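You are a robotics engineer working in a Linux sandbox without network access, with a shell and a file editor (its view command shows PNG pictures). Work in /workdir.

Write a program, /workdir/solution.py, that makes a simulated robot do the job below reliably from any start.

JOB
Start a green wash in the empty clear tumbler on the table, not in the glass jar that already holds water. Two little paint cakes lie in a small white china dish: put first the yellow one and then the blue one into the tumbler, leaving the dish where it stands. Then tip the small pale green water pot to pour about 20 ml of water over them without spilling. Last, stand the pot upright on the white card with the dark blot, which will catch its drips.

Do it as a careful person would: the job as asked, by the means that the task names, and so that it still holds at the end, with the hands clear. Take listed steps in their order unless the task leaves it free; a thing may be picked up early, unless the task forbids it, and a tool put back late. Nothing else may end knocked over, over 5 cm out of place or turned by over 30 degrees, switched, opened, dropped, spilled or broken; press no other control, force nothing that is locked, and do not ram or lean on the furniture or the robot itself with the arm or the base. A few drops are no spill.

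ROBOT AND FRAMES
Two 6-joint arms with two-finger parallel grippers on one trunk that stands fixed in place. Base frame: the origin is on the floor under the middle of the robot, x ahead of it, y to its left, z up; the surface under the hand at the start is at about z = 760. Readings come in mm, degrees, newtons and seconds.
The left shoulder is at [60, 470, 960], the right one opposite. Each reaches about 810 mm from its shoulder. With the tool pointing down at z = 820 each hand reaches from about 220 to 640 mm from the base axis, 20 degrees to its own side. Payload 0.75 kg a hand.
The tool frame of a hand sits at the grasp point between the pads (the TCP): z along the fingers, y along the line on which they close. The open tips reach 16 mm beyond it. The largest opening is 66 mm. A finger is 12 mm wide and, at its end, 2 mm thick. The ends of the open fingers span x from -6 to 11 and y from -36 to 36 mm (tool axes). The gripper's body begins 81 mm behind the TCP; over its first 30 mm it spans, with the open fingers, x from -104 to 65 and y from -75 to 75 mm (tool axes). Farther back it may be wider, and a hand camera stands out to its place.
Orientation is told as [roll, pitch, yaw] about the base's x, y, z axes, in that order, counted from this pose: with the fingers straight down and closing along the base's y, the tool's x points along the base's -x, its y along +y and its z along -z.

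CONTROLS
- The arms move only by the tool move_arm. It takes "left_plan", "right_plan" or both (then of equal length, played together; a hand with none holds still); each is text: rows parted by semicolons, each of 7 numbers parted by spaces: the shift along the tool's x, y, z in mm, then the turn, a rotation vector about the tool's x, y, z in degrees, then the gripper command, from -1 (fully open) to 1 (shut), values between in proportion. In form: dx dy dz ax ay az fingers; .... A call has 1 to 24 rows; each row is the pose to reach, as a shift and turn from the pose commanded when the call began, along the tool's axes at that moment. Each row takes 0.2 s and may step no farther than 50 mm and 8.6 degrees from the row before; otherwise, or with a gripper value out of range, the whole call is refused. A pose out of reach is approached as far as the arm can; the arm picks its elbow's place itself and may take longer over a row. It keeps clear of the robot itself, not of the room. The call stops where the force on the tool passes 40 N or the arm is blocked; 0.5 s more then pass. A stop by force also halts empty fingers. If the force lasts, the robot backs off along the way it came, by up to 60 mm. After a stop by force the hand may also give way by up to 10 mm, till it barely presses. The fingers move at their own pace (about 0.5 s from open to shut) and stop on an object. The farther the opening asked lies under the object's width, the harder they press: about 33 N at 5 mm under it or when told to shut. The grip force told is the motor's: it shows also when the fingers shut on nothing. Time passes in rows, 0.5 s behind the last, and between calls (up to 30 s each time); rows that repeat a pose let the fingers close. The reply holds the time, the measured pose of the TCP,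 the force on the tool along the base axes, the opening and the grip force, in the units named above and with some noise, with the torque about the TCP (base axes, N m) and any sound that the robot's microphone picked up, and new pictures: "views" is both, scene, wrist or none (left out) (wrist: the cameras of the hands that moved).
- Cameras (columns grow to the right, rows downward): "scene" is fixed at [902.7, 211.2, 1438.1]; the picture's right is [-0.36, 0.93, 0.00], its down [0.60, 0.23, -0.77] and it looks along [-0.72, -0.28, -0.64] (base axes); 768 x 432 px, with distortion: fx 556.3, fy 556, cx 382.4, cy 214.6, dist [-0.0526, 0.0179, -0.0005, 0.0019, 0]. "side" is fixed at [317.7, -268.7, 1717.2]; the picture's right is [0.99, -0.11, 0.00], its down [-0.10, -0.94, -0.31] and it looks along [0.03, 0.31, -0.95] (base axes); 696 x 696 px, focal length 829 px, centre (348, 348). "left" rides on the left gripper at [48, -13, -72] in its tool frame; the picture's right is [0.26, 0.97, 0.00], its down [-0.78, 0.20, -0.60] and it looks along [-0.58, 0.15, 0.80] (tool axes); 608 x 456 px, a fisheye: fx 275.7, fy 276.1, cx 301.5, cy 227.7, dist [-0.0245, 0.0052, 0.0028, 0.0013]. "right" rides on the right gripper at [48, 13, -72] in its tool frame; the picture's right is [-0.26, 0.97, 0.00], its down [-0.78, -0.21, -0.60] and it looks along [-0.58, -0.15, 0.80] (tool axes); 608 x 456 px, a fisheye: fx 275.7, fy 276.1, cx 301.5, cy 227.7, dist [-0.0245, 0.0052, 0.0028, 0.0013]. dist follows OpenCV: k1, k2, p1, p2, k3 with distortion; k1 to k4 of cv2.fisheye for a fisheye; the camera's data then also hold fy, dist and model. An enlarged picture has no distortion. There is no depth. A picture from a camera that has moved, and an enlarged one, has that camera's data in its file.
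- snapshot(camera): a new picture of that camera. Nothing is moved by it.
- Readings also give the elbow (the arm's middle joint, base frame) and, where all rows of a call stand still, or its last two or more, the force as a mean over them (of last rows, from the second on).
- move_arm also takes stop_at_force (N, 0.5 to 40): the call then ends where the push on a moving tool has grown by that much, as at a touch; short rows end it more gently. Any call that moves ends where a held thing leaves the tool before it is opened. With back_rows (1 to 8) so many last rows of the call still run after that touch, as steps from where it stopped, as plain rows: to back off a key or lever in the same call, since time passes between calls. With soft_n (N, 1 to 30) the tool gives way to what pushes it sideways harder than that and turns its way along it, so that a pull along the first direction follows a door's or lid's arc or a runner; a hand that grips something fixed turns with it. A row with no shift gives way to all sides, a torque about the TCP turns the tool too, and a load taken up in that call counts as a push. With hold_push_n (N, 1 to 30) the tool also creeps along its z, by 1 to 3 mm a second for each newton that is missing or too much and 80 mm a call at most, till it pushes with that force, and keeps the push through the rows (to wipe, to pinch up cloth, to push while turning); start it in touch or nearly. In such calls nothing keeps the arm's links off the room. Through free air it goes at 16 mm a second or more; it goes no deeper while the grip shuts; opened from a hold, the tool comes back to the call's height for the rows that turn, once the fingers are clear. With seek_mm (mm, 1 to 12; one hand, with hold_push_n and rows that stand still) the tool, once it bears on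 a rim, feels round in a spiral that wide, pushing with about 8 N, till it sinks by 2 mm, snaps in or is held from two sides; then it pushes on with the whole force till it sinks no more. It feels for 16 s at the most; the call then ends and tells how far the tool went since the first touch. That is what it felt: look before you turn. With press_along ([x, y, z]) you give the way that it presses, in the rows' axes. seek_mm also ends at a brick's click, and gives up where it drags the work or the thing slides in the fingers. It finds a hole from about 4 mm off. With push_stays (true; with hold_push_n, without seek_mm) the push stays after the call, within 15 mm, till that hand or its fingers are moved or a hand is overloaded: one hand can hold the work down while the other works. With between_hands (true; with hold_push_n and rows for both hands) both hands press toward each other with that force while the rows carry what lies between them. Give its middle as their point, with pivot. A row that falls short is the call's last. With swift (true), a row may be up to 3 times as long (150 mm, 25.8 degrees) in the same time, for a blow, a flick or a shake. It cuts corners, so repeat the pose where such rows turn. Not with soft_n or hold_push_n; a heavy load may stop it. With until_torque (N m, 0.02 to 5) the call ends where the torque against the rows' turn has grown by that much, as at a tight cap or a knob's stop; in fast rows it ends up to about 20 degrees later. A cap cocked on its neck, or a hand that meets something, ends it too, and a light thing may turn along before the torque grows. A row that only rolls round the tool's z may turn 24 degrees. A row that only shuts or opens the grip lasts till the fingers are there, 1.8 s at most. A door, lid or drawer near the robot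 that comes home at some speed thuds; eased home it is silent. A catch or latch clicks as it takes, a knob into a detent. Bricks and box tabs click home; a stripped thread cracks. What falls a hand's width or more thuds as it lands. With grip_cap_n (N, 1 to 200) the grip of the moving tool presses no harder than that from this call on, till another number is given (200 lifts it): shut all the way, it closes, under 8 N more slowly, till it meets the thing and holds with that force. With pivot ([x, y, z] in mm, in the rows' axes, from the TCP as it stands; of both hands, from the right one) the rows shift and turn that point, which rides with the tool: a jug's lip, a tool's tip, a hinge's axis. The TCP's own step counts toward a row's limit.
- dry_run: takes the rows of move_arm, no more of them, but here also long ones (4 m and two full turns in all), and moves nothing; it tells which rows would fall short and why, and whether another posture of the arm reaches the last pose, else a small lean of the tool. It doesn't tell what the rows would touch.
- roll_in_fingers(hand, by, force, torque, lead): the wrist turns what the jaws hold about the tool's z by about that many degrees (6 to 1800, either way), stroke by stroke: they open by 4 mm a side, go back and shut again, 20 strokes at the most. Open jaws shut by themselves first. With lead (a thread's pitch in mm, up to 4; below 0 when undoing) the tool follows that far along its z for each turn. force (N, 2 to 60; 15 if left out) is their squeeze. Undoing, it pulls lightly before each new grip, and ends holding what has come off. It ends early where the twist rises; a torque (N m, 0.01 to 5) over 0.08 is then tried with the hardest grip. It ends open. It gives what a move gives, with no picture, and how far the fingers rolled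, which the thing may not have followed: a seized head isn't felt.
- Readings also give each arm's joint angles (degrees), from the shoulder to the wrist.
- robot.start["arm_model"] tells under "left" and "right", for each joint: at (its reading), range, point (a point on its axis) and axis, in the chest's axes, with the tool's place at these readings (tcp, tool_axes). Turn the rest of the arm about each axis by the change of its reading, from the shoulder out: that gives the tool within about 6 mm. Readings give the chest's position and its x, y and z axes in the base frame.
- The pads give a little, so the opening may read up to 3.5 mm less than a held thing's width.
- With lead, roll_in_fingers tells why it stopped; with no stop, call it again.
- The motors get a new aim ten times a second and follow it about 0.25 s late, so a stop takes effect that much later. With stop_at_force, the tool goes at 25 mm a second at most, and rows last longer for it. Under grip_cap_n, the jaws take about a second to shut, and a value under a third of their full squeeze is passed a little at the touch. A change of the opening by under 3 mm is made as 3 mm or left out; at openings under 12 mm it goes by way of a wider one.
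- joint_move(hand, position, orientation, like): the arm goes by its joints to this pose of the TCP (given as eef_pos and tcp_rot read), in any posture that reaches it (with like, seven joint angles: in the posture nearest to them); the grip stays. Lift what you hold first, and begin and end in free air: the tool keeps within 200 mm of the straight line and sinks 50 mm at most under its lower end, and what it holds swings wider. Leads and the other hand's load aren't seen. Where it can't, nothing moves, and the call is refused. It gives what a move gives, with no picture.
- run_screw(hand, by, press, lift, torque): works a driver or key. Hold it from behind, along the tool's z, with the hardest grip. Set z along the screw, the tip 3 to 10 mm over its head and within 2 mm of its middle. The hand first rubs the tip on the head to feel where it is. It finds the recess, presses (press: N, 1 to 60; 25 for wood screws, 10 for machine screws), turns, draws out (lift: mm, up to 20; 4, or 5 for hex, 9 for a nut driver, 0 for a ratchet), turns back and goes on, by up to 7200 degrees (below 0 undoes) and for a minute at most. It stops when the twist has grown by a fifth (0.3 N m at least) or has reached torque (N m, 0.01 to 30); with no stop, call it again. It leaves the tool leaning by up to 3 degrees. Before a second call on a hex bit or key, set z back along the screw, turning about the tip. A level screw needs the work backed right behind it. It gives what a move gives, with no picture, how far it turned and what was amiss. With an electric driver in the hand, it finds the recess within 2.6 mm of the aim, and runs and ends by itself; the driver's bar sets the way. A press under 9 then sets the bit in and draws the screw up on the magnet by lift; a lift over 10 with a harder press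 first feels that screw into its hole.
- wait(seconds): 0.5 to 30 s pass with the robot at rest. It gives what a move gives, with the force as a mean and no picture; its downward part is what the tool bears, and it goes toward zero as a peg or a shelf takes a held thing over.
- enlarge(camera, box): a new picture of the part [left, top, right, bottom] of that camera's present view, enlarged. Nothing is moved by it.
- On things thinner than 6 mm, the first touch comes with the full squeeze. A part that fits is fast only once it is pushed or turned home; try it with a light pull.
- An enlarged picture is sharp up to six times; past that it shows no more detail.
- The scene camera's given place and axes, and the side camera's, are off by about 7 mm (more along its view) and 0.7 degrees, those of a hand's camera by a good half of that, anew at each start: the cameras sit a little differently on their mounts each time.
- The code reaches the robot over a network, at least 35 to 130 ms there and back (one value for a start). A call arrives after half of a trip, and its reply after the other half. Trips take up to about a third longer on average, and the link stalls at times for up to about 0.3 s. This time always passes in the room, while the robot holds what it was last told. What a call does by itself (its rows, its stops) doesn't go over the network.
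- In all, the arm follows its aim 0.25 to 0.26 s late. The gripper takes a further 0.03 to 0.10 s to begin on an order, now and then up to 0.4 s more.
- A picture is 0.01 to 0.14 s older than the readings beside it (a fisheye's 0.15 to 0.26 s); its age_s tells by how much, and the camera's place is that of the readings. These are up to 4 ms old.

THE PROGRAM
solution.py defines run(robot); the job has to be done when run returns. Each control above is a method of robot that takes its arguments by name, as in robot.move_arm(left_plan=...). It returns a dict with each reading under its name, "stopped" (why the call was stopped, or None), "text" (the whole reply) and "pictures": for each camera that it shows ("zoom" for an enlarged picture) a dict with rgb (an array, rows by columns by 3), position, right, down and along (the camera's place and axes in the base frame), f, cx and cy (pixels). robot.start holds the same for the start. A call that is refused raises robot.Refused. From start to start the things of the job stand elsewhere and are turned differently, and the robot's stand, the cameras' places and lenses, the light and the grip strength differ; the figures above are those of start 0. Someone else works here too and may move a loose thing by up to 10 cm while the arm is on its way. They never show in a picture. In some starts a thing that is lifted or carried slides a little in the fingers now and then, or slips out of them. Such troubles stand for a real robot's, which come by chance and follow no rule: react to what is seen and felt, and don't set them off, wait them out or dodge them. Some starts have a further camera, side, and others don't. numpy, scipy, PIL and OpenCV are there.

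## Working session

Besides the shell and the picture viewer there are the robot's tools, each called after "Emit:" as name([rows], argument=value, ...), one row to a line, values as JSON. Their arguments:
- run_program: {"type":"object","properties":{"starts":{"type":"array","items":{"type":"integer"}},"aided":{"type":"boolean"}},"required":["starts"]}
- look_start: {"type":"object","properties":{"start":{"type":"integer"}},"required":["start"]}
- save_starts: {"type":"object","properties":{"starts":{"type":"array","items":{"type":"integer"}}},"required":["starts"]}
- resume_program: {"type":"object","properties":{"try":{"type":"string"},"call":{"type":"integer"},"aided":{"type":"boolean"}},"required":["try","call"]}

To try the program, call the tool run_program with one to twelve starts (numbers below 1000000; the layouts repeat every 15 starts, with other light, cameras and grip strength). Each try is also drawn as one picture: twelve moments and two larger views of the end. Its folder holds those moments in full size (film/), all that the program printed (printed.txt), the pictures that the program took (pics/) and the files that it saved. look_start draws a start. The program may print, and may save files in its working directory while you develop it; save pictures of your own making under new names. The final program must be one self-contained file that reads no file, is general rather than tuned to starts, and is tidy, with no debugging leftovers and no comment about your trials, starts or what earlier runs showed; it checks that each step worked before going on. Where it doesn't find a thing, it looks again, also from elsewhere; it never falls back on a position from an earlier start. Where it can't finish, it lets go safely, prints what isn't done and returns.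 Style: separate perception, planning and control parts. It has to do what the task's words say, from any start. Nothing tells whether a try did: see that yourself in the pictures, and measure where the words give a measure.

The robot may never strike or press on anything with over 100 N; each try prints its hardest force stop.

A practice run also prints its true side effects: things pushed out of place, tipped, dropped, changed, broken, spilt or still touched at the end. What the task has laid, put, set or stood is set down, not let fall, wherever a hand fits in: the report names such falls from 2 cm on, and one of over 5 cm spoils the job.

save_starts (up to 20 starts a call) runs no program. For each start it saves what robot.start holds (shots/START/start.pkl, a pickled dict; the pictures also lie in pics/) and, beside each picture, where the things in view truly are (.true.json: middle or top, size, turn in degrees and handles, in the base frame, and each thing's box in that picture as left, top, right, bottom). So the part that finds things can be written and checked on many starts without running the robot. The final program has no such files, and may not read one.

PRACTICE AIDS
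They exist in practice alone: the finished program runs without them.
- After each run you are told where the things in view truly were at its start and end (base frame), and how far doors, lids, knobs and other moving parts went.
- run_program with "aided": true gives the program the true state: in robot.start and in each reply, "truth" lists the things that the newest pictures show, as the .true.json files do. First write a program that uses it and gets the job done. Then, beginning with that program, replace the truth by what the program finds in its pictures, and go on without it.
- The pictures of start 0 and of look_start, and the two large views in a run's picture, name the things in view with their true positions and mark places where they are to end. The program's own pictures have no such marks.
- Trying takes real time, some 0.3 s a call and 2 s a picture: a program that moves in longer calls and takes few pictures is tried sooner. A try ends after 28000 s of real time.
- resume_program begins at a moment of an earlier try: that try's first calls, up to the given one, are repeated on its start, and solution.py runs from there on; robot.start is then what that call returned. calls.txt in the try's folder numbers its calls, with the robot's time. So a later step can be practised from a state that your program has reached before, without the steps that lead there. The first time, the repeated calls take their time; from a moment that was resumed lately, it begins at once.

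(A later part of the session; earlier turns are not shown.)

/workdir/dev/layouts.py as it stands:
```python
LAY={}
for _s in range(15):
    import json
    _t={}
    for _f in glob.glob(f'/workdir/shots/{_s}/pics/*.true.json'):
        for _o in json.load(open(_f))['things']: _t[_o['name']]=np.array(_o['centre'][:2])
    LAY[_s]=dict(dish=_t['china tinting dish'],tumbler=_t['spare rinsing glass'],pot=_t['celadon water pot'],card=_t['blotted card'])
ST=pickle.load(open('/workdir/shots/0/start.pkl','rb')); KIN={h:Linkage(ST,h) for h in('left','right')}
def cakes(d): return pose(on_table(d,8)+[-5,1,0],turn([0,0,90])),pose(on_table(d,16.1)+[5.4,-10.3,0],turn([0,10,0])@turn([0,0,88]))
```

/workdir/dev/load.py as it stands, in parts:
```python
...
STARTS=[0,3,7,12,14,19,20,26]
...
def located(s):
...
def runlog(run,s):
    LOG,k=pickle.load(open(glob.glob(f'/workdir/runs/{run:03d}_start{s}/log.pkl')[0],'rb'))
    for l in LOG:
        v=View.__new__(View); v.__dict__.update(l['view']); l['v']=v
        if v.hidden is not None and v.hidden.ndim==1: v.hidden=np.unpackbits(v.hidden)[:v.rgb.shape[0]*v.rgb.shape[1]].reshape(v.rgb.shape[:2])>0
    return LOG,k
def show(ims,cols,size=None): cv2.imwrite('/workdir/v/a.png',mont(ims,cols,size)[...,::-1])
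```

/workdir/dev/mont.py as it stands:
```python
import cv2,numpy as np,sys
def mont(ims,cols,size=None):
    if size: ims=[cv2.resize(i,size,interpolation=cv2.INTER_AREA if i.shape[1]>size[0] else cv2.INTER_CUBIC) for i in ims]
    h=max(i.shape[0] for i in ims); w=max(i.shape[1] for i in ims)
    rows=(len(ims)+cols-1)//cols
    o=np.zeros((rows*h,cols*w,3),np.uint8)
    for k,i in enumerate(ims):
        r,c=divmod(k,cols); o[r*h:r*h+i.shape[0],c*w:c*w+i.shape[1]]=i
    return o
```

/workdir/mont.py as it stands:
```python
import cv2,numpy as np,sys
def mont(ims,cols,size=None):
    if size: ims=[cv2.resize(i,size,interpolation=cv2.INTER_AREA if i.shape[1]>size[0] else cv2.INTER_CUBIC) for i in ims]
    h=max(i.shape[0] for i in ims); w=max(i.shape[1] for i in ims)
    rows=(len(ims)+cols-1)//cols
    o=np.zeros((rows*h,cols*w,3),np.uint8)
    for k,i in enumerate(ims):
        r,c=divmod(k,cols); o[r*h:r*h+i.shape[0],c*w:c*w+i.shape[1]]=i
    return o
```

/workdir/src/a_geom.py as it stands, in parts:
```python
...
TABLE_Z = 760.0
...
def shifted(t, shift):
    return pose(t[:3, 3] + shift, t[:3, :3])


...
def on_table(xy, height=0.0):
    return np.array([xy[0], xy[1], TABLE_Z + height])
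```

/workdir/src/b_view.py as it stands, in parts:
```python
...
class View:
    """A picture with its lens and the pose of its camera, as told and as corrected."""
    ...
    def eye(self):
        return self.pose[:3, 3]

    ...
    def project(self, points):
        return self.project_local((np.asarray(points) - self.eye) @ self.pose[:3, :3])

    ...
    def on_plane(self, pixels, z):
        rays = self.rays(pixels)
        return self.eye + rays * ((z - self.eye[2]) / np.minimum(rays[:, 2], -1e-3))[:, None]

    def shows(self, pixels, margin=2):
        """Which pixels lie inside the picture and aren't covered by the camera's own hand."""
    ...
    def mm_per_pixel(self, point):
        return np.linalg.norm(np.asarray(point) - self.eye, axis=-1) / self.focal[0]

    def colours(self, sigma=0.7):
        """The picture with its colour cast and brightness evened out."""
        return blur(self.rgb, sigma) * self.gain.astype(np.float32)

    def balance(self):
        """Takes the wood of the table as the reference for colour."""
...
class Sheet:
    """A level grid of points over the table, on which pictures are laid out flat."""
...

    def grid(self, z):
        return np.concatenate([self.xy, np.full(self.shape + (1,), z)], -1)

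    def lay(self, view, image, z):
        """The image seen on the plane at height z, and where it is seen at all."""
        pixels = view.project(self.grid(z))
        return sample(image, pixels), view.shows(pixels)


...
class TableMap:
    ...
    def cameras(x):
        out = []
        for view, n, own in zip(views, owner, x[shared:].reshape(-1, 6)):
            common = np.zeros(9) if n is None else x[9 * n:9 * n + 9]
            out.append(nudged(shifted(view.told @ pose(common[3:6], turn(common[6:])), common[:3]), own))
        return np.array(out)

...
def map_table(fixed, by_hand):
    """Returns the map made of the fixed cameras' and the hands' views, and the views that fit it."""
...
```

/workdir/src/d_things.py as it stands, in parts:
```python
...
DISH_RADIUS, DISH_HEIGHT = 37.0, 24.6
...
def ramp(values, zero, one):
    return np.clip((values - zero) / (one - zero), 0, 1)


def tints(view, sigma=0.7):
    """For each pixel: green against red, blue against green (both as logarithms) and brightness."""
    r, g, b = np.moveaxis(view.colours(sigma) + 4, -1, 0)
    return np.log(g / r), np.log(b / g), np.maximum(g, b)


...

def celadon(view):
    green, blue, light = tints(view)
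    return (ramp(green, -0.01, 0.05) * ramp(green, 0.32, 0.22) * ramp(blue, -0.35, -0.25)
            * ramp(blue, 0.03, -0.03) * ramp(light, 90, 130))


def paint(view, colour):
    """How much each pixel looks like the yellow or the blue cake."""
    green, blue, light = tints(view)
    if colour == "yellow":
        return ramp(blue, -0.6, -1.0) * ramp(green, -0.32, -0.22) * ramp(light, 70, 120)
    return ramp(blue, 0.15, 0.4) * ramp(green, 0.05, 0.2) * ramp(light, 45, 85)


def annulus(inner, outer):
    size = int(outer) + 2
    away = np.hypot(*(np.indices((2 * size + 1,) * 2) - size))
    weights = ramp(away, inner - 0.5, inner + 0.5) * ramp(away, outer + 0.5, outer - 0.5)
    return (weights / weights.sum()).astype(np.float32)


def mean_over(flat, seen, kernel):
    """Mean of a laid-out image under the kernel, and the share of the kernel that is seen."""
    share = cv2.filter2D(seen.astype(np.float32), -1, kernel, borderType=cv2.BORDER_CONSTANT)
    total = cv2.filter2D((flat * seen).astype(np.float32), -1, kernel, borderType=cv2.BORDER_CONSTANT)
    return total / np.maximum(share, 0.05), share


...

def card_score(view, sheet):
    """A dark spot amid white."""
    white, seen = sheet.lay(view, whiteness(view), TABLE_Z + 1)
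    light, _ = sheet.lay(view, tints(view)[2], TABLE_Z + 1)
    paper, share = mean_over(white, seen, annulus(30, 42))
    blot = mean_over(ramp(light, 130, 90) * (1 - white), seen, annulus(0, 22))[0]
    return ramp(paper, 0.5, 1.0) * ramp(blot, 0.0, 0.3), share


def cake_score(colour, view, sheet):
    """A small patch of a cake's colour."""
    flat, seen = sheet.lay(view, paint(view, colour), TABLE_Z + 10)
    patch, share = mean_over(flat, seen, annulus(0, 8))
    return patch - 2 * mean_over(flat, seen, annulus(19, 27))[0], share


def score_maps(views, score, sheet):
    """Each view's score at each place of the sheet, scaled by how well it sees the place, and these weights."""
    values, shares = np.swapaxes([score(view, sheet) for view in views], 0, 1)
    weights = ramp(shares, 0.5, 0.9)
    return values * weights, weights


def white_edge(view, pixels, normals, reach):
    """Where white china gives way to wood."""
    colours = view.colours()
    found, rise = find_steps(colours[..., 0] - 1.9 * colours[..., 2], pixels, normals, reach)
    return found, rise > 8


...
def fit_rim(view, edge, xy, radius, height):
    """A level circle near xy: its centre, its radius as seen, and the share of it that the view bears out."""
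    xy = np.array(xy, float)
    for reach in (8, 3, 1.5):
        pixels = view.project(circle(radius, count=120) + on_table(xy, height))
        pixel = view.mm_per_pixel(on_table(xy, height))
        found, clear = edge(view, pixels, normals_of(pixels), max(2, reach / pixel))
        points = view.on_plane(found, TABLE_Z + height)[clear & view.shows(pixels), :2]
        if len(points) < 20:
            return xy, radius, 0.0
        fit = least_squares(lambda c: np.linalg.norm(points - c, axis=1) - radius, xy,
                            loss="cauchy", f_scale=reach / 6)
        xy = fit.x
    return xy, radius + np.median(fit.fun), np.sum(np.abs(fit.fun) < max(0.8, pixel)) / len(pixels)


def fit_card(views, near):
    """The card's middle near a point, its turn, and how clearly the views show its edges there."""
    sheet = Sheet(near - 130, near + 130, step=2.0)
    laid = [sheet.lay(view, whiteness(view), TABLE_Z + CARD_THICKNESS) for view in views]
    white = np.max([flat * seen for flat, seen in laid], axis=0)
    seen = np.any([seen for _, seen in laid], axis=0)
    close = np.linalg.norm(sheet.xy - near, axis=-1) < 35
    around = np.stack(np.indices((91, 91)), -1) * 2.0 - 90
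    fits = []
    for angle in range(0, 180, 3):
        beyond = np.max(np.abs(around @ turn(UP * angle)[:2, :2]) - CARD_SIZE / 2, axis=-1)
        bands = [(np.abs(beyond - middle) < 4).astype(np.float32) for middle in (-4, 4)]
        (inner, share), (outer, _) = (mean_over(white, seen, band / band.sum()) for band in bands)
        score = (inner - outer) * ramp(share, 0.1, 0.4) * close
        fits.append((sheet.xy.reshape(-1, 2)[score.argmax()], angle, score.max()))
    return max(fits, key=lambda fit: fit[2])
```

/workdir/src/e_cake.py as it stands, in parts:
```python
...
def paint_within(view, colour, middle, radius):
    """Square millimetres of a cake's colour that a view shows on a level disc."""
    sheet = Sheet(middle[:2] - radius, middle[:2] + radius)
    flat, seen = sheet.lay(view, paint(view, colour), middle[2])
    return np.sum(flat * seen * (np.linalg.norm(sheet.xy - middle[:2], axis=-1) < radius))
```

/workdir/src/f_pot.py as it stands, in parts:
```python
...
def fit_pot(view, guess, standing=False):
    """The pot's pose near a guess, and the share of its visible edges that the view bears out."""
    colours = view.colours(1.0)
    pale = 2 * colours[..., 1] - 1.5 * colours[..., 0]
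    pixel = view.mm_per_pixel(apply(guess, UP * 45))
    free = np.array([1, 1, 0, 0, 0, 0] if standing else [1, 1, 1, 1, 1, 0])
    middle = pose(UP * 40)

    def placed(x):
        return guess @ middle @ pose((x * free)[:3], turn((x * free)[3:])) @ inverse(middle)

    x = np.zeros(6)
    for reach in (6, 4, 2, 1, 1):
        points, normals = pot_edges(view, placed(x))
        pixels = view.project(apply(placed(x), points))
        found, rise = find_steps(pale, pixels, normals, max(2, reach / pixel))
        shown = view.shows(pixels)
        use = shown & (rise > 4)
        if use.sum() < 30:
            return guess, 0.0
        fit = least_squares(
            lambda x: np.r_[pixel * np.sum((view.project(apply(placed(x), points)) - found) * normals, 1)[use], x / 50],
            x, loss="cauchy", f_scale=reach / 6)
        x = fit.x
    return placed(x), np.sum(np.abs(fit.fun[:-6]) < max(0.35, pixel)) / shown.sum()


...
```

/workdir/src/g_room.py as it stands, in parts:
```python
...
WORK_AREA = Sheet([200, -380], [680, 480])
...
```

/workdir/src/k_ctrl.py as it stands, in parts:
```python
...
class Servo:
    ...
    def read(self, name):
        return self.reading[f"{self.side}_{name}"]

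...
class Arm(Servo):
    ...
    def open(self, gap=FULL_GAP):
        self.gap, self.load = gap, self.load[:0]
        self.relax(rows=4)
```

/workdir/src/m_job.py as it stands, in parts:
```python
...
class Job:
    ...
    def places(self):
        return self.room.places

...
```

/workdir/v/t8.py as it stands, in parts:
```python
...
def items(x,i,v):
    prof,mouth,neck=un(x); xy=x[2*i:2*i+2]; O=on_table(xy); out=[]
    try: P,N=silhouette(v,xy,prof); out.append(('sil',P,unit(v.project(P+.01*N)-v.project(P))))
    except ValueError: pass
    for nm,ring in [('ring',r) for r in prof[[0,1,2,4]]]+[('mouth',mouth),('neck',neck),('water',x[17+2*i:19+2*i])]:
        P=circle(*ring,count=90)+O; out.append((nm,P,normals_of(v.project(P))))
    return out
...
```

```bash
cd /workdir; cat v/m.py v/t15.py; cat runs/014_start0/notes.txt | cut -c1-170 | head -150
```

```text
exec(open('/workdir/dev/load.py').read())
run,s=int(sys.argv[1]),int(sys.argv[2]); L,k=runlog(run,s)
idx=[int(a) for a in sys.argv[4:]]
show([L[i]['v'].rgb for i in idx],int(sys.argv[3]),(608,456) if L[idx[0]]['tag']!='zoom' else (456,456))
print([(i,L[i]['tag']) for i in idx])
exec(open('/workdir/dev/load.py').read())
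run,s=int(sys.argv[1]),int(sys.argv[2]); L,k=runlog(run,s)
P=eval(sys.argv[3]); hi=int(sys.argv[4])
for i,l in enumerate(L[:hi]):
    if l['tag']=='zoom' or i<4: continue
    o=[]
    for name,xy in P.items():
        xy=np.array(xy,float); score,least=FINDERS[name]; sheet=Sheet(xy-180,xy+180); away=np.linalg.norm(sheet.xy-xy,axis=-1)
        b=score_maps([l['v']],score,sheet)[0][0]*(away<130); p=sheet.xy.reshape(-1,2)[b.argmax()]-xy
        o.append('%s %.2f (%3d,%3d) own %.2f far %.2f'%(name[:4],b.max(),*p,b[away<7].max(),b[away>25].max()))
    print(i,l['tag'][0],' | '.join(o))
[0/0] ===== survey clock 0.0
[10/4] find [] {'dish': array([422., 196.]), 'tumbler': array([481.,  -5.]), 'pot': array([ 467., -134.]), 'card': array([ 373., -209.])}
[10/4] ===== put_cakeyellow clock 10.3
[12/6] rim white_edge [424.69 197.51] 36.72 0.84
[12/6] rescale 36.72
[13/8] rim white_edge [424.63 197.43] 37.02 1.0
[15/12] rim white_edge [424.97 197.14] 37.09 0.96
[15/12] cake yellow [420.19 197.95 767.76] long [ 0.01  1.   -0.04] up [-0.04  0.04  1.  ] 0.2
[15/12] cake blue [430.38 186.81 775.13] long [ 0.04  1.   -0.02] up [0.2  0.01 0.98] 0.19
[15/12] plan grip [421.75 205.94 767.94] x [-0.01 -0.98  0.21] z [ 0.02 -0.21 -0.98] 16.0
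[19/13] glide [421.33 210.52 789.46] miss [-1.31  0.47 -1.78] 0.14 F [3.1, -2.8, 5.9]
[20/15] rim white_edge [424.62 197.18] 36.88 0.73
[20/15] cake yellow [419.81 198.   768.57] long [ 0.01  1.   -0.04] up [-0.02  0.04  1.  ] 0.21
[20/15] cake blue [430.   186.9  776.19] long [ 0.04  1.   -0.03] up [0.19 0.02 0.98] 0.21
[21/15] glide [421.21 207.85 777.39] miss [-0.2  -0.73  0.28] 0.25 F [-10.7, 7.4, 4.6]
[22/15] glide [421.38 205.98 768.59] miss [0.41 0.17 0.57] 0.29 F [-2.8, 2.6, 5.0]
[23/15] shut 14.8 tips [421.99 206.02 769.17]
[24/15] glide [414.19 214.51 783.  ] miss [-0.45  0.29 -0.02] 0.41 F [12.0, -8.0, -7.8]
[25/15] plan release [489.   -14.77 816.26] x [-0.64  0.72 -0.26] z [ 0.17 -0.19 -0.97]
[28/18] rim dark_line [481.27  -6.12] 38.79 0.75
[28/18] plan release [488.89 -14.52 816.26] x [-0.64  0.72 -0.26] z [ 0.17 -0.19 -0.97]
[29/18] glide [478.81  -3.21 872.81] miss [-0.12  0.44 -0.35] 0.23 F [-18.4, 20.7, -1.4]
[30/19] TROUBLE the pot has been moved
[32/19] RECOVERED
[32/19] plan release [488.89 -14.52 816.26] x [-0.64  0.72 -0.26] z [ 0.17 -0.19 -0.97]
[34/22] rim dark_line [481.23  -6.09] 38.77 0.71
[34/22] plan release [490.25 -16.04 816.1 ] x [-0.63  0.71 -0.31] z [ 0.21 -0.23 -0.95]
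[35/22] glide [477.8   -2.09 873.63] miss [ 0.07  0.1  -2.44] 0.16 F [22.4, -25.6, -1.4]
[36/23] rim dark_line [481.19  -6.16] 38.78 0.65
[37/23] glide [487.32 -12.89 829.41] miss [ 0.75 -0.52  1.02] 0.23 F [-9.5, 11.8, 1.7]
[38/23] glide [490.2  -16.12 816.1 ] miss [-0.04 -0.93  1.34] 0.44 F [-3.3, 5.5, 2.9]
[39/23] open 20.8 tips [489.3  -16.91 817.74]
[40/23] glide [477.76  -2.16 873.63] miss [-1.42 -0.16 -2.41] 0.2 F [19.7, -23.4, -2.1]
[42/23] open 65.8 tips [476.93  -2.62 883.62]
[44/24] rim dark_line [481.29  -6.19] 38.89 0.72
[44/25] paint yellow 325.33
[44/25] ===== put_cakeblue clock 124.7
[46/27] rim white_edge [423.09 199.39] 37.0 0.99
[48/31] rim white_edge [423.19 199.28] 37.01 0.97
[48/31] cake blue None 0
[48/31] TROUBLE the blue cake is not made out
[50/31] open 65.8 tips [435.2  189.14 881.27]
[50/31] RECOVERED
[52/34] ===== pour clock 142.0
[55/38] pot [ 469.2  -135.38  760.  ] tilt 0.0 sup 0.82 from guess [-2.08 -2.14  0.  ] 0.0
[55/38] level 27.79 (np.float32(0.185), np.float64(0.004)) 33.94
[58/42] pot [ 469.21 -135.75  760.  ] tilt 0.0 sup 0.92 from guess [ 0.01 -0.38  0.  ] 0.0
[59/42] glide [ 469.7  -125.63  822.22] miss [ 0.17 -1.32 -0.33] 0.46 F [3.5, 0.4, 5.4]
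[60/44] pot [ 469.26 -135.81  760.  ] tilt 0.0 sup 0.97 from guess [ 0.05 -0.05  0.  ] 0.0
[61/44] glide [ 469.75 -125.68  777.22] miss [-0.39  0.08  1.14] 0.06 F [-11.2, -6.4, 6.9]
[62/44] shut 45.8 tips [ 470.14 -124.97  778.41]
[64/46] pot [ 467.26 -133.25  875.47] tilt 2.04 sup 0.82 from guess [ 0.92  1.39 -0.45] 2.06
[66/49] rim dark_line [482.01  -6.28] 38.71 0.21
[66/49] TROUBLE the tumbler's rim is not seen
[67/49] RECOVERED
[68/51] pot [507.16 -11.1  880.66] tilt 1.79 sup 0.88 from guess [-0.2  -0.92 -2.46] 1.25
[70/54] rim dark_line [482.1   -6.32] 38.71 0.2
[70/54] TROUBLE the tumbler's rim is not seen
[71/54] RECOVERED
[72/56] pot [506.67 -11.3  882.19] tilt 0.18 sup 0.89 from guess [0.14 0.08 0.31] 0.24
[74/59] rim dark_line [482.02  -6.28] 38.71 0.2
[74/59] TROUBLE the tumbler's rim is not seen
[75/59] RECOVERED
[76/61] pot [505.29 -11.19 880.16] tilt 0.32 sup 0.91 from guess [-0.06 -0.08 -0.11] 0.09
[78/64] rim dark_line [482.02  -6.28] 38.71 0.19
[78/64] TROUBLE the tumbler's rim is not seen
[79/64] RECOVERED
[80/66] pot [504.53 -12.21 878.12] tilt 0.49 sup 0.86 from guess [-0.11  0.09 -0.1 ] 0.18
[82/69] rim dark_line [482.06  -6.31] 38.69 0.21
[82/69] TROUBLE the tumbler's rim is not seen
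[83/69] RECOVERED
[84/71] pot [506.83 -10.63 884.39] tilt 0.34 sup 0.89 from guess [-0.1  -0.01 -0.1 ] 0.17
[86/74] rim dark_line [482.07  -6.29] 38.71 0.18
[86/74] TROUBLE the tumbler's rim is not seen
```

```bash
cd /workdir; cat > v/t16.py <<'E'
exec(open('/workdir/dev/load.py').read())
L,k=runlog(14,0)
ims=[]
P=on_table([469.2,-135.7],27)
for i,l in enumerate(L[:45]):
    v=l['v']
    if l['tag']=='zoom' or i<4: continue
    p=v.project(P)
    if not np.all((p>0)&(p<v.size)): continue
    h=int(max(20,60/v.mm_per_pixel(P)))
    c=celadon(v); a=v.colours(0.3).clip(0,255).astype(np.uint8)
    if v.hidden is not None: a=a.copy(); a[v.hidden]//=2
    cr=lambda im: cv2.resize(cv2.getRectSubPix(im,(2*h,2*h),tuple(map(float,p))),(150,150),interpolation=cv2.INTER_NEAREST)
    m=np.repeat((c*255).astype(np.uint8)[...,None],3,2)
    ims.append(np.vstack([cr(a),cr(m)])); print(i,l['tag'],end='; ')
show(ims[:20],10,(150,300))
E
python3 v/t16.py
```

```text
4 look; 6 look; 8 look; 9 fixed; 10 fixed; 15 look; 16 fixed; 17 fixed; 18 look; 19 look; 20 fixed; 21 fixed; 22 look; 23 look; 25 look; 27 look; 28 fixed; 29 fixed; 31 look; 32 fixed; 33 fixed; 34 look; 35 fixed; 36 fixed; 38 look; 39 fixed; 40 fixed; 42 look; 44 look; 
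```

View /workdir/v/a.png

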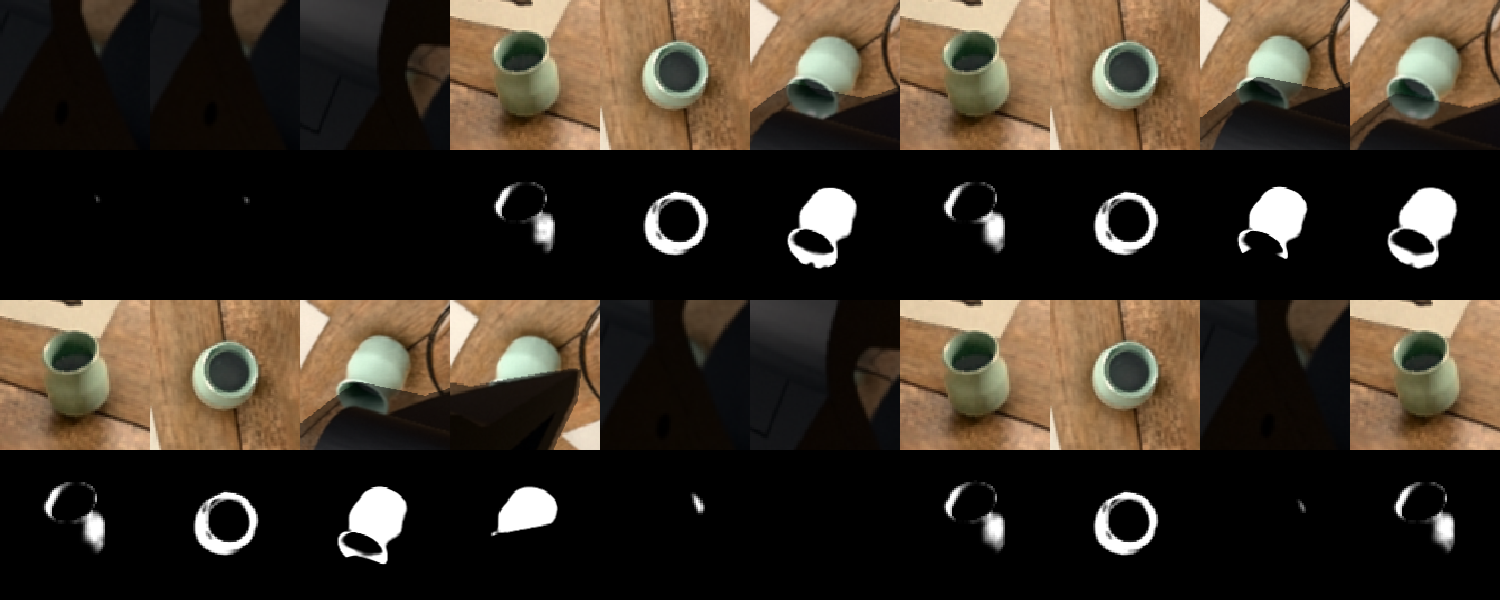

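```bash
cd /workdir; cat > v/t17.py <<'E'
exec(open('/workdir/dev/load.py').read())
exec(open('/workdir/dev/layouts.py').read())
ims=[]
for s in range(20):
    st=pickle.load(open(f'/workdir/shots/{s}/start.pkl','rb'))
    v=View(st['pictures']['scene']); v.balance()
    P=on_table(LAY[s%15]['pot'],27); p=v.project(P); h=40
    g,b,l=tints(v); a=v.colours(0.3).clip(0,255).astype(np.uint8)
    cr=lambda im: cv2.resize(cv2.getRectSubPix(im,(2*h,2*h),tuple(map(float,p))),(150,150),interpolation=cv2.INTER_NEAREST)
    m=np.dstack([ramp(g,-0.2,-0.1),ramp(g,-0.1,0.0),ramp(g,0.0,0.1)])
    ims.append(np.vstack([cr(a),cr((m*255).astype(np.uint8))]))
show(ims[:20],10,(150,300))
E
python3 v/t17.py
```

```text
(no output)
```

View /workdir/v/a.png

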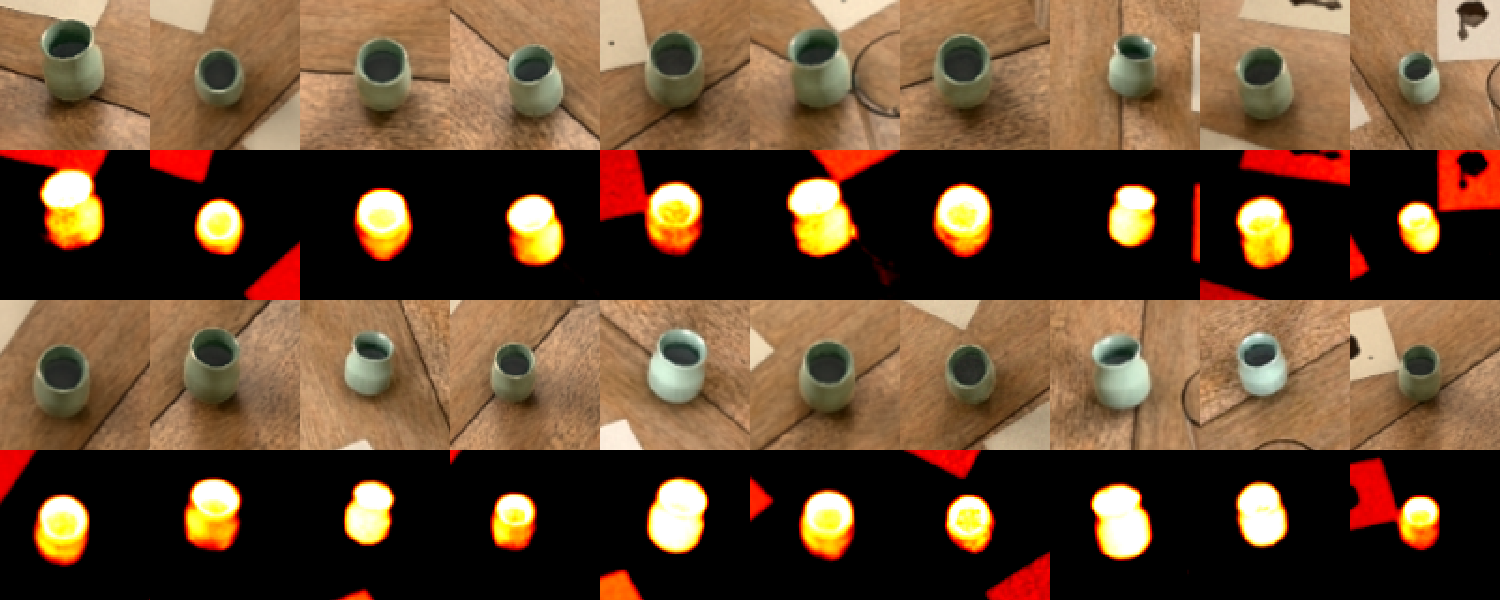

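```bash
cd /workdir; cat > v/t18.py <<'E'
exec(open('/workdir/dev/load.py').read())
exec(open('/workdir/dev/layouts.py').read())
def pot_score(view, sheet):
    green, blue, light = tints(view)
    tinted = ramp(green, -0.12, -0.04) * ramp(green, 0.35, 0.25) * ramp(blue, 0.3, 0.15)
    pale = ramp(green, 0.0, 0.05) * ramp(blue, 0.12, 0.05) * ramp(light, 55, 85)
    body, share = np.mean([mean_over(*sheet.lay(view, tinted, TABLE_Z + height), annulus(0, radius))
                           for height, radius in ((8, 20), (27, 22), (52, 19))], axis=0)
    around = mean_over(*sheet.lay(view, tinted, TABLE_Z + 27), annulus(32, 50))[0]
    glaze = mean_over(*sheet.lay(view, pale, TABLE_Z + 52), annulus(0, 24))[0]
    return (body - around) * ramp(glaze, 0.02, 0.12), share
def test(v,xy,tag):
    xy=np.array(xy,float); sheet=WORK_AREA; away=np.linalg.norm(sheet.xy-xy,axis=-1)
    b,w=score_maps([v],pot_score,sheet); b=b[0]; w=w[0]
    near=b*(away<45); p=sheet.xy.reshape(-1,2)[near.argmax()]-xy; far=b*(away>45); pf=sheet.xy.reshape(-1,2)[far.argmax()]
    if near.max()>0.2 or far.max()>0.3 or w[away<2].max()>0.5:
        print(tag,'near %.2f (%3d,%3d) own %.2f w %.1f far %.2f'%(near.max(),*p,b[away<8].max(),w[away<2].max(),far.max()),pf if far.max()>0.3 else '')
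if sys.argv[1]=='a':
    L,k=runlog(14,0)
    for i,l in enumerate(L[:45]):
        if l['tag']!='zoom' and i>3: test(l['v'],[469.2,-135.7],(i,l['tag']))
else:
  for s in STARTS:
    for l in located(s):
        if not l['zoom'] and l['tag'] in('clear','survey','glassw','cardw'): test(l['v'],LAY[s%15]['pot']-[2,2],(s,l['tag'],l['cam']))
E
python3 v/t18.py a; python3 v/t18.py b
```

```text
(9, 'fixed') near 0.72 (  0,  1) own 0.72 w 1.0 far 0.11 
(10, 'fixed') near 1.00 (  0,  0) own 1.00 w 1.0 far 0.69 [226. -62.]
(15, 'look') near 0.80 ( -7, 13) own 0.72 w 0.6 far 0.17 
(16, 'fixed') near 0.72 (  0,  2) own 0.72 w 1.0 far 0.13 
(17, 'fixed') near 1.00 (  0,  0) own 1.00 w 1.0 far 0.70 [226. -62.]
(18, 'look') near 0.62 ( -9, 18) own 0.38 w 0.2 far 0.20 
(19, 'look') near 0.85 ( -3,  6) own 0.85 w 0.9 far 0.16 
(20, 'fixed') near 0.72 (  0,  2) own 0.72 w 1.0 far 0.12 
(21, 'fixed') near 1.00 (  0,  0) own 1.00 w 1.0 far 0.69 [226. -62.]
(22, 'look') near 0.68 ( -8, 17) own 0.56 w 0.4 far 0.22 
(23, 'look') near 0.54 (-12, 20) own 0.26 w 0.0 far 0.27 
(28, 'fixed') near 0.72 (  0,  1) own 0.72 w 1.0 far 0.11 
(29, 'fixed') near 1.00 (  0,  0) own 1.00 w 1.0 far 0.70 [226. -62.]
(32, 'fixed') near 0.72 (  0,  1) own 0.72 w 1.0 far 0.11 
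(33, 'fixed') near 1.00 (  0,  0) own 1.00 w 1.0 far 0.70 [226. -62.]
(34, 'look') near 0.91 (  1,  1) own 0.91 w 1.0 far 0.15 
(35, 'fixed') near 0.72 (  0,  1) own 0.72 w 1.0 far 0.11 
(36, 'fixed') near -0.00 (-269,-244) own 0.00 w 1.0 far 0.69 [226. -62.]
(38, 'look') near 1.00 (  0,  0) own 1.00 w 1.0 far -0.00 
(39, 'fixed') near 0.72 (  0,  1) own 0.72 w 1.0 far 0.11 
(40, 'fixed') near 0.65 ( -5,  2) own 0.65 w 1.0 far 0.70 [226. -62.]
(42, 'look') near 0.97 (  1,  0) own 0.97 w 1.0 far 0.00 
(0, 'survey', 'left') near 0.24 ( 17,-27) own 0.08 w 1.0 far 0.73 [220. 250.]
(0, 'survey', 'right') near 0.87 (  0,  1) own 0.87 w 1.0 far 0.10 
(0, 'survey', 'left') near 0.05 (-15, 25) own 0.00 w 1.0 far 0.27 
(0, 'survey', 'right') near 0.93 (  2,  1) own 0.93 w 1.0 far 0.13 
(0, 'clear', 'scene') near 0.73 (  0,  2) own 0.73 w 1.0 far 0.12 
(0, 'clear', 'side') near 1.00 ( -1,  1) own 1.00 w 1.0 far 0.69 [226. -60.]
(0, 'glassw', 'left') near 0.76 ( -3,  6) own 0.76 w 1.0 far 0.18 
(0, 'cardw', 'right') near 0.75 ( -6, -3) own 0.75 w 1.0 far 0.14 
(3, 'survey', 'left') near 0.91 (  0,  0) own 0.91 w 1.0 far 0.37 [ 300. -347.]
(3, 'survey', 'right') near 0.00 (-236,-545) own -0.00 w 1.0 far 0.34 [604. 409.]
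(3, 'survey', 'left') near 1.00 (  2,  0) own 1.00 w 1.0 far 0.46 [ 290. -195.]
(3, 'survey', 'right') near 0.46 ( 23, 10) own 0.30 w 1.0 far 0.53 [313. 224.]
(3, 'clear', 'scene') near 0.86 ( -2,  2) own 0.86 w 1.0 far 0.10 
(3, 'clear', 'side') near 1.00 ( -2,  2) own 1.00 w 1.0 far 0.00 
(3, 'glassw', 'left') near 0.77 ( -7,  5) own 0.76 w 1.0 far 0.24 
(3, 'cardw', 'left') near 0.74 ( -7, -1) own 0.74 w 1.0 far 0.14 
(7, 'survey', 'left') near 0.27 (  7,  3) own 0.27 w 1.0 far 0.72 [227. 250.]
(7, 'survey', 'right') near 0.83 (  4,  6) own 0.83 w 1.0 far 0.78 [ 226. -156.]
(7, 'survey', 'left') near -0.00 (-287,-211) own 0.00 w 1.0 far 0.50 [ 294. -229.]
(7, 'survey', 'right') near 0.87 (  6,  6) own 0.87 w 1.0 far 0.07 
(7, 'clear', 'scene') near 0.71 (  4, -3) own 0.71 w 1.0 far 0.21 
(7, 'clear', 'side') near 1.00 (  5,  6) own 1.00 w 1.0 far 0.64 [226. 173.]
(7, 'glassw', 'left') near 0.00 (-287,-211) own -0.00 w 1.0 far 0.32 [ 383. -366.]
(7, 'cardw', 'right') near 0.71 ( -2,  4) own 0.71 w 1.0 far 0.20 
(12, 'survey', 'left') near 0.00 (-259,-331) own -0.00 w 1.0 far 0.00 
(12, 'survey', 'right') near 0.74 (  5,  2) own 0.74 w 1.0 far 0.08 
(12, 'survey', 'left') near -0.00 (-259,-331) own 0.00 w 1.0 far -0.00 
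(12, 'survey', 'right') near 0.85 (  3,  2) own 0.85 w 1.0 far 0.00 
(12, 'clear', 'scene') near 0.75 ( -1, -4) own 0.75 w 1.0 far 0.20 
(12, 'clear', 'side') near 1.00 (  1,  1) own 1.00 w 1.0 far 0.07 
(12, 'glassw', 'left') near 0.76 ( -3,  6) own 0.76 w 1.0 far 0.23 
(12, 'cardw', 'right') near 0.75 ( -2, -5) own 0.75 w 1.0 far 0.22 
(14, 'survey', 'left') near -0.00 (-216,-304) own -0.00 w 1.0 far 0.41 [ 276. -364.]
(14, 'survey', 'right') near 0.80 ( -1,  2) own 0.80 w 1.0 far 0.38 [465. 373.]
(14, 'survey', 'left') near -0.00 (-216,-304) own -0.00 w 1.0 far 0.52 [ 270. -225.]
(14, 'survey', 'right') near 0.91 (  1,  6) own 0.91 w 1.0 far 0.20 
(14, 'clear', 'scene') near 0.81 ( -1,  3) own 0.81 w 1.0 far 0.09 
(14, 'clear', 'side') near 1.00 (  0,  2) own 1.00 w 1.0 far 0.02 
(14, 'glassw', 'left') near 0.75 ( -4,  9) own 0.75 w 1.0 far 0.53 [ 297. -355.]
(14, 'cardw', 'right') near 0.75 ( -7,  0) own 0.75 w 1.0 far 0.15 
(19, 'survey', 'left') near 0.00 (-309,-321) own -0.00 w 1.0 far 0.62 [219. 256.]
(19, 'survey', 'right') near 0.75 ( -4, -3) own 0.75 w 1.0 far 0.72 [ 223. -154.]
(19, 'survey', 'left') near 0.74 ( -4,  8) own 0.74 w 1.0 far 0.27 
(19, 'survey', 'right') near 0.75 ( -3, -1) own 0.75 w 1.0 far 0.46 [ 284. -101.]
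(19, 'clear', 'scene') near 0.90 ( -2,  2) own 0.90 w 1.0 far 0.00 
(19, 'clear', 'side') near 0.96 (  3,  0) own 0.96 w 1.0 far 0.18 
(19, 'glassw', 'left') near 0.64 (  0,  7) own 0.64 w 1.0 far 0.12 
(19, 'cardw', 'right') near 0.74 ( -4, -1) own 0.74 w 1.0 far 0.25 
(20, 'survey', 'left') near 0.03 (-18, 37) own 0.00 w 1.0 far 0.03 
(20, 'survey', 'right') near 0.80 (  3,  1) own 0.80 w 1.0 far 0.26 
(20, 'survey', 'left') near -0.00 (-286,-284) own 0.00 w 1.0 far -0.00 
(20, 'survey', 'right') near 0.85 (  4,  1) own 0.85 w 1.0 far 0.19 
(20, 'clear', 'scene') near 0.81 (  2,  1) own 0.81 w 1.0 far 0.12 
(20, 'clear', 'side') near 1.00 (  2,  1) own 1.00 w 1.0 far 0.29 
(20, 'glassw', 'left') near 0.76 (  1,  3) own 0.76 w 1.0 far 0.03 
(20, 'cardw', 'right') near 0.77 ( -4, -3) own 0.77 w 1.0 far 0.15 
(26, 'survey', 'left') near -0.00 (-340,-246) own 0.00 w 1.0 far -0.00 
(26, 'survey', 'right') near 0.79 (  0,  2) own 0.79 w 1.0 far 0.08 
(26, 'survey', 'left') near 0.71 (  2,  8) own 0.71 w 1.0 far 0.33 [523. -92.]
(26, 'survey', 'right') near 0.77 (  0,  3) own 0.77 w 1.0 far 0.07 
(26, 'clear', 'scene') near 0.99 (  3,  6) own 0.99 w 1.0 far 0.00 
(26, 'clear', 'side') near 1.00 (  2,  3) own 1.00 w 1.0 far 0.00 
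(26, 'glassw', 'left') near 0.76 ( -1, 10) own 0.75 w 1.0 far 0.25 
(26, 'cardw', 'right') near 0.76 ( -1,  2) own 0.76 w 1.0 far 0.23 
```

```bash
cd /workdir; sed -i 's/    pale = ramp(green, 0.0, 0.05).*/    pale = ramp(green, -0.04, 0.02) * ramp(green - blue, 0.07, 0.14) * ramp(light, 50, 80)/; s/ramp(glaze, 0.02, 0.12)/ramp(glaze, 0.04, 0.2)/' v/t18.py; sed -i 's/    if near.max()>0.2 or far.max()>0.3 or w\[away<2\].max()>0.5:/    if far.max()>0.3 or 0.15<near.max()<0.7:/' v/t18.py; cat >> v/t18.py <<'E'
if sys.argv[1]=='a':
  for s in range(20):
    st=pickle.load(open(f'/workdir/shots/{s}/start.pkl','rb'))
    v=View(st['pictures']['scene']); v.balance(); test(v,LAY[s%15]['pot'],('shot',s))
E
python3 v/t18.py a; python3 v/t18.py b
```

```text
(18, 'look') near 0.62 ( -9, 18) own 0.38 w 0.2 far 0.20 
(22, 'look') near 0.68 ( -8, 17) own 0.56 w 0.4 far 0.22 
(23, 'look') near 0.54 (-12, 20) own 0.26 w 0.0 far 0.27 
(40, 'fixed') near 0.65 ( -5,  2) own 0.65 w 1.0 far 0.02 
('shot', 12) near 0.76 ( -6,  9) own 0.75 w 1.0 far 0.35 [464.  -2.]
('shot', 18) near 0.87 ( 18,  5) own 0.75 w 1.0 far 0.45 [483. 166.]
(0, 'survey', 'left') near 0.23 ( 15,-25) own 0.08 w 1.0 far 0.00 
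(3, 'survey', 'right') near 0.38 ( 13,  4) own 0.30 w 1.0 far 0.03 
(7, 'survey', 'left') near 0.27 (  5,  5) own 0.27 w 1.0 far 0.15 
(19, 'survey', 'right') near 0.75 ( -4, -3) own 0.75 w 1.0 far 0.31 [454. -92.]
(19, 'glassw', 'left') near 0.64 (  0,  7) own 0.64 w 1.0 far 0.12 
(26, 'survey', 'left') near 0.71 (  2,  8) own 0.71 w 1.0 far 0.33 [523. -92.]
```

```bash
cd /workdir; mkdir -p old; cp -r src old/src_014; python3 - <<'E'
import re
def sub(f,a,b):
    s=open(f).read(); assert s.count(a)==1,(f,a,s.count(a)); open(f,'w').write(s.replace(a,b))
d='src/d_things.py'
s=open(d).read()
i=s.index('def celadon(view)'); j=s.index('def paint(view')
s=s[:i]+s[j:]
i=s.index('def pot_score'); j=s.index('def card_score')
s=s[:i]+'''def pot_score(view, sheet):
    """No wood's red wherever the pot's body would be, wood farther out, and pale green glaze at the mouth."""
    green, blue, light = tints(view)
    cool = ramp(green, -0.12, -0.04) * ramp(green, 0.35, 0.25) * ramp(blue, 0.3, 0.15)
    pale = ramp(green, -0.04, 0.02) * ramp(green - blue, 0.07, 0.14) * ramp(light, 50, 80)
    body, share = np.mean([mean_over(*sheet.lay(view, cool, TABLE_Z + height), annulus(0, radius))
                           for height, radius in ((8, 20), (27, 22), (52, 19))], axis=0)
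    around = mean_over(*sheet.lay(view, cool, TABLE_Z + 27), annulus(32, 50))[0]
    glaze = mean_over(*sheet.lay(view, pale, TABLE_Z + 52), annulus(0, 24))[0]
    return (body - around) * ramp(glaze, 0.04, 0.2), share


'''+s[j:]
i=s.index('def score_maps'); j=s.index('def white_edge')
s=s[:i]+'''def bare_score(view, sheet):
    """Nothing but wood."""
    green, blue, light = tints(view, 1.5)
    wood = ramp(green, -0.12, -0.2) * ramp(blue, -0.12, -0.2) * ramp(blue, -0.9, -0.7) * ramp(light, 25, 45)
    return mean_over(*sheet.lay(view, wood, TABLE_Z), annulus(0, 28))


def score_maps(views, score, sheet):
    """Each view's score at each place of the sheet, and the share of the thing that it would see there."""
    return np.swapaxes([score(view, sheet) for view in views], 0, 1)


def best_scores(views, score, sheet):
    """At each place of the sheet, the best score among the views that see the place well."""
    values, shares = score_maps(views, score, sheet)
    return np.max(values * ramp(shares, 0.5, 0.9), axis=0)


'''+s[j:]
open(d,'w').write(s)
sub(d,'''its radius as seen, and the share of it that the view bears out."""''','''its radius as seen, and the share of its visible part that is borne out."""''')
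sub(d,'''        points = view.on_plane(found, TABLE_Z + height)[clear & view.shows(pixels), :2]
        if len(points) < 20:''','''        shown = view.shows(pixels)
        points = view.on_plane(found, TABLE_Z + height)[clear & shown, :2]
        if len(points) < 15:''')
sub(d,'''max(0.8, pixel)) / len(pixels)''','''max(0.8, pixel)) / max(shown.sum(), 35)''')
sub('src/b_view.py','''    def grid(self, z):''','''    def away(self, xy):
        return np.linalg.norm(self.xy - xy, axis=-1)

    def peak(self, values):
        return self.xy.reshape(-1, 2)[values.argmax()]

    def grid(self, z):''')
sub(d,"close = np.linalg.norm(sheet.xy - near, axis=-1) < 35","close = sheet.away(near) < 35")
sub(d,"sheet.xy.reshape(-1, 2)[score.argmax()]","sheet.peak(score)")
sub('src/e_cake.py',"(np.linalg.norm(sheet.xy - middle[:2], axis=-1) < radius)","(sheet.away(middle[:2]) < radius)")
E
cat > src/g_room.py <<'E'
# ======================================================================================
# Perception: keeping track of the table
# ======================================================================================

WORK_AREA = Sheet([200, -380], [680, 480])
FINDERS = {"dish": (dish_score, 0.6), "tumbler": (tumbler_score, 0.22),
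           "pot": (pot_score, 0.4), "card": (card_score, 0.5)}
FARTHEST_SHIFT = 130.0


class Room:
    """What is known of the table: its map, the fixed cameras' true poses and the places of the things."""

    def __init__(self, robot, by_hand):
        self.robot = robot
        fixed = {name: self.snapshot(name) for name in ("scene", "side") if name in robot.start["pictures"]}
        self.table, self.first_views = map_table(list(fixed.values()), by_hand)
        self.cameras = {name: view.pose for name, view in fixed.items() if view in self.first_views}
        self.places = {}
        self.scaled = False

    def snapshot(self, name):
        view = View(self.robot.snapshot(camera=name)["pictures"][name])
        view.balance()
        return view

    def fixed_views(self):
        views = [self.snapshot(name) for name in self.cameras]
        for view, camera in zip(views, self.cameras.values()):
            view.pose = camera
        return views

    def find(self, views, names):
        """Looks for things wherever they are. Returns the names of those that the views don't show."""
        missing = []
        for name in names:
            score, least = FINDERS[name]
            values, shares = score_maps(views, score, WORK_AREA)
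            weights = ramp(shares, 0.5, 0.9)
            mean = np.sum(values * weights, axis=0) / (weights.sum(0) + 0.3)
            if mean.max() > least:
                self.places[name] = WORK_AREA.peak(mean)
            else:
                missing.append(name)
        return missing

    def sight(self, name, views):
        """Where near its known place the views show a thing (or None), and whether it may be at that place still."""
        score, least = FINDERS[name]
        sheet = Sheet(self.places[name] - 180, self.places[name] + 180)
        away = sheet.away(self.places[name])
        values, shares = score_maps(views, score, sheet)
        best = np.max(values * ramp(shares, 0.5, 0.9), axis=0) * (away < FARTHEST_SHIFT)
        if best.max() < least:
            return None, True
        return sheet.peak(best), np.max((values * (shares > 0.25))[:, away < 7]) > 0.6 * best.max()

    def refresh(self, views):
        """Follows things that no view shows in their old places and some view shows nearby."""
        for name in self.places:
            xy, unmoved = self.sight(name, views)
            if not unmoved:
                self.places[name] = xy

    def rescale(self, view, radius):
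        """Sets the map's scale by the dish, which the view shows with this radius."""
        height = view.eye[2] - TABLE_Z
        factor = height / (radius / DISH_RADIUS * (height - DISH_HEIGHT) + DISH_HEIGHT)
        if abs(factor - 1) < 0.025:
            middle = self.places["dish"]
            self.table.rescale(middle, factor)
            self.places = {name: middle + factor * (xy - middle) for name, xy in self.places.items()}
            self.cameras = {name: shifted(camera, (factor - 1) * (camera[:3, 3] - on_table(middle)))
                            for name, camera in self.cameras.items()}
        self.scaled = True


def cake_spots(views, colour, near):
    """Places within reach of a fall from near a point that may be a cake, nearest first."""
    sheet = Sheet(near - 280, near + 280)
    best = best_scores(views, lambda view, sheet: cake_score(colour, view, sheet), sheet)
    spots = []
    while best.max() > 0.3:
        spots.append(sheet.peak(best))
        best[sheet.away(spots[-1]) < 25] = 0
    return sorted(spots, key=lambda xy: np.linalg.norm(xy - near))


def bare_spots(views, near):
    """Places round a point where the views show the bare table, nearest first."""
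    sheet = Sheet(near - 180, near + 180)
    bare = best_scores(views, bare_score, sheet) > 0.93
    spots = sheet.xy[::10, ::10][(bare & (sheet.xy[..., 0] > WORK_AREA.low[0] + 120))[::10, ::10]]
    return sorted(spots, key=lambda xy: np.linalg.norm(xy - near))


E
cat > v/t19.py <<'E'
exec(open('/workdir/dev/load.py').read())
exec(open('/workdir/dev/layouts.py').read())
ims=[]
for s in STARTS:
    vs=[l['v'] for l in located(s) if not l['zoom'] and l['tag'] in('clear','dishw')]
    near=LAY[s%15]['dish']; sheet=Sheet(near-180,near+180)
    b=best_scores(vs,bare_score,sheet)
    im=sheet.lay(vs[-1],vs[-1].colours(),TABLE_Z)[0].clip(0,255)
    im[...,2]+=100*(b>0.93); ims.append(im.clip(0,255).astype(np.uint8)[::-1,::-1])
show(ims,4,(360,360))
E
python3 v/t19.py
```

```text
(no output)
```

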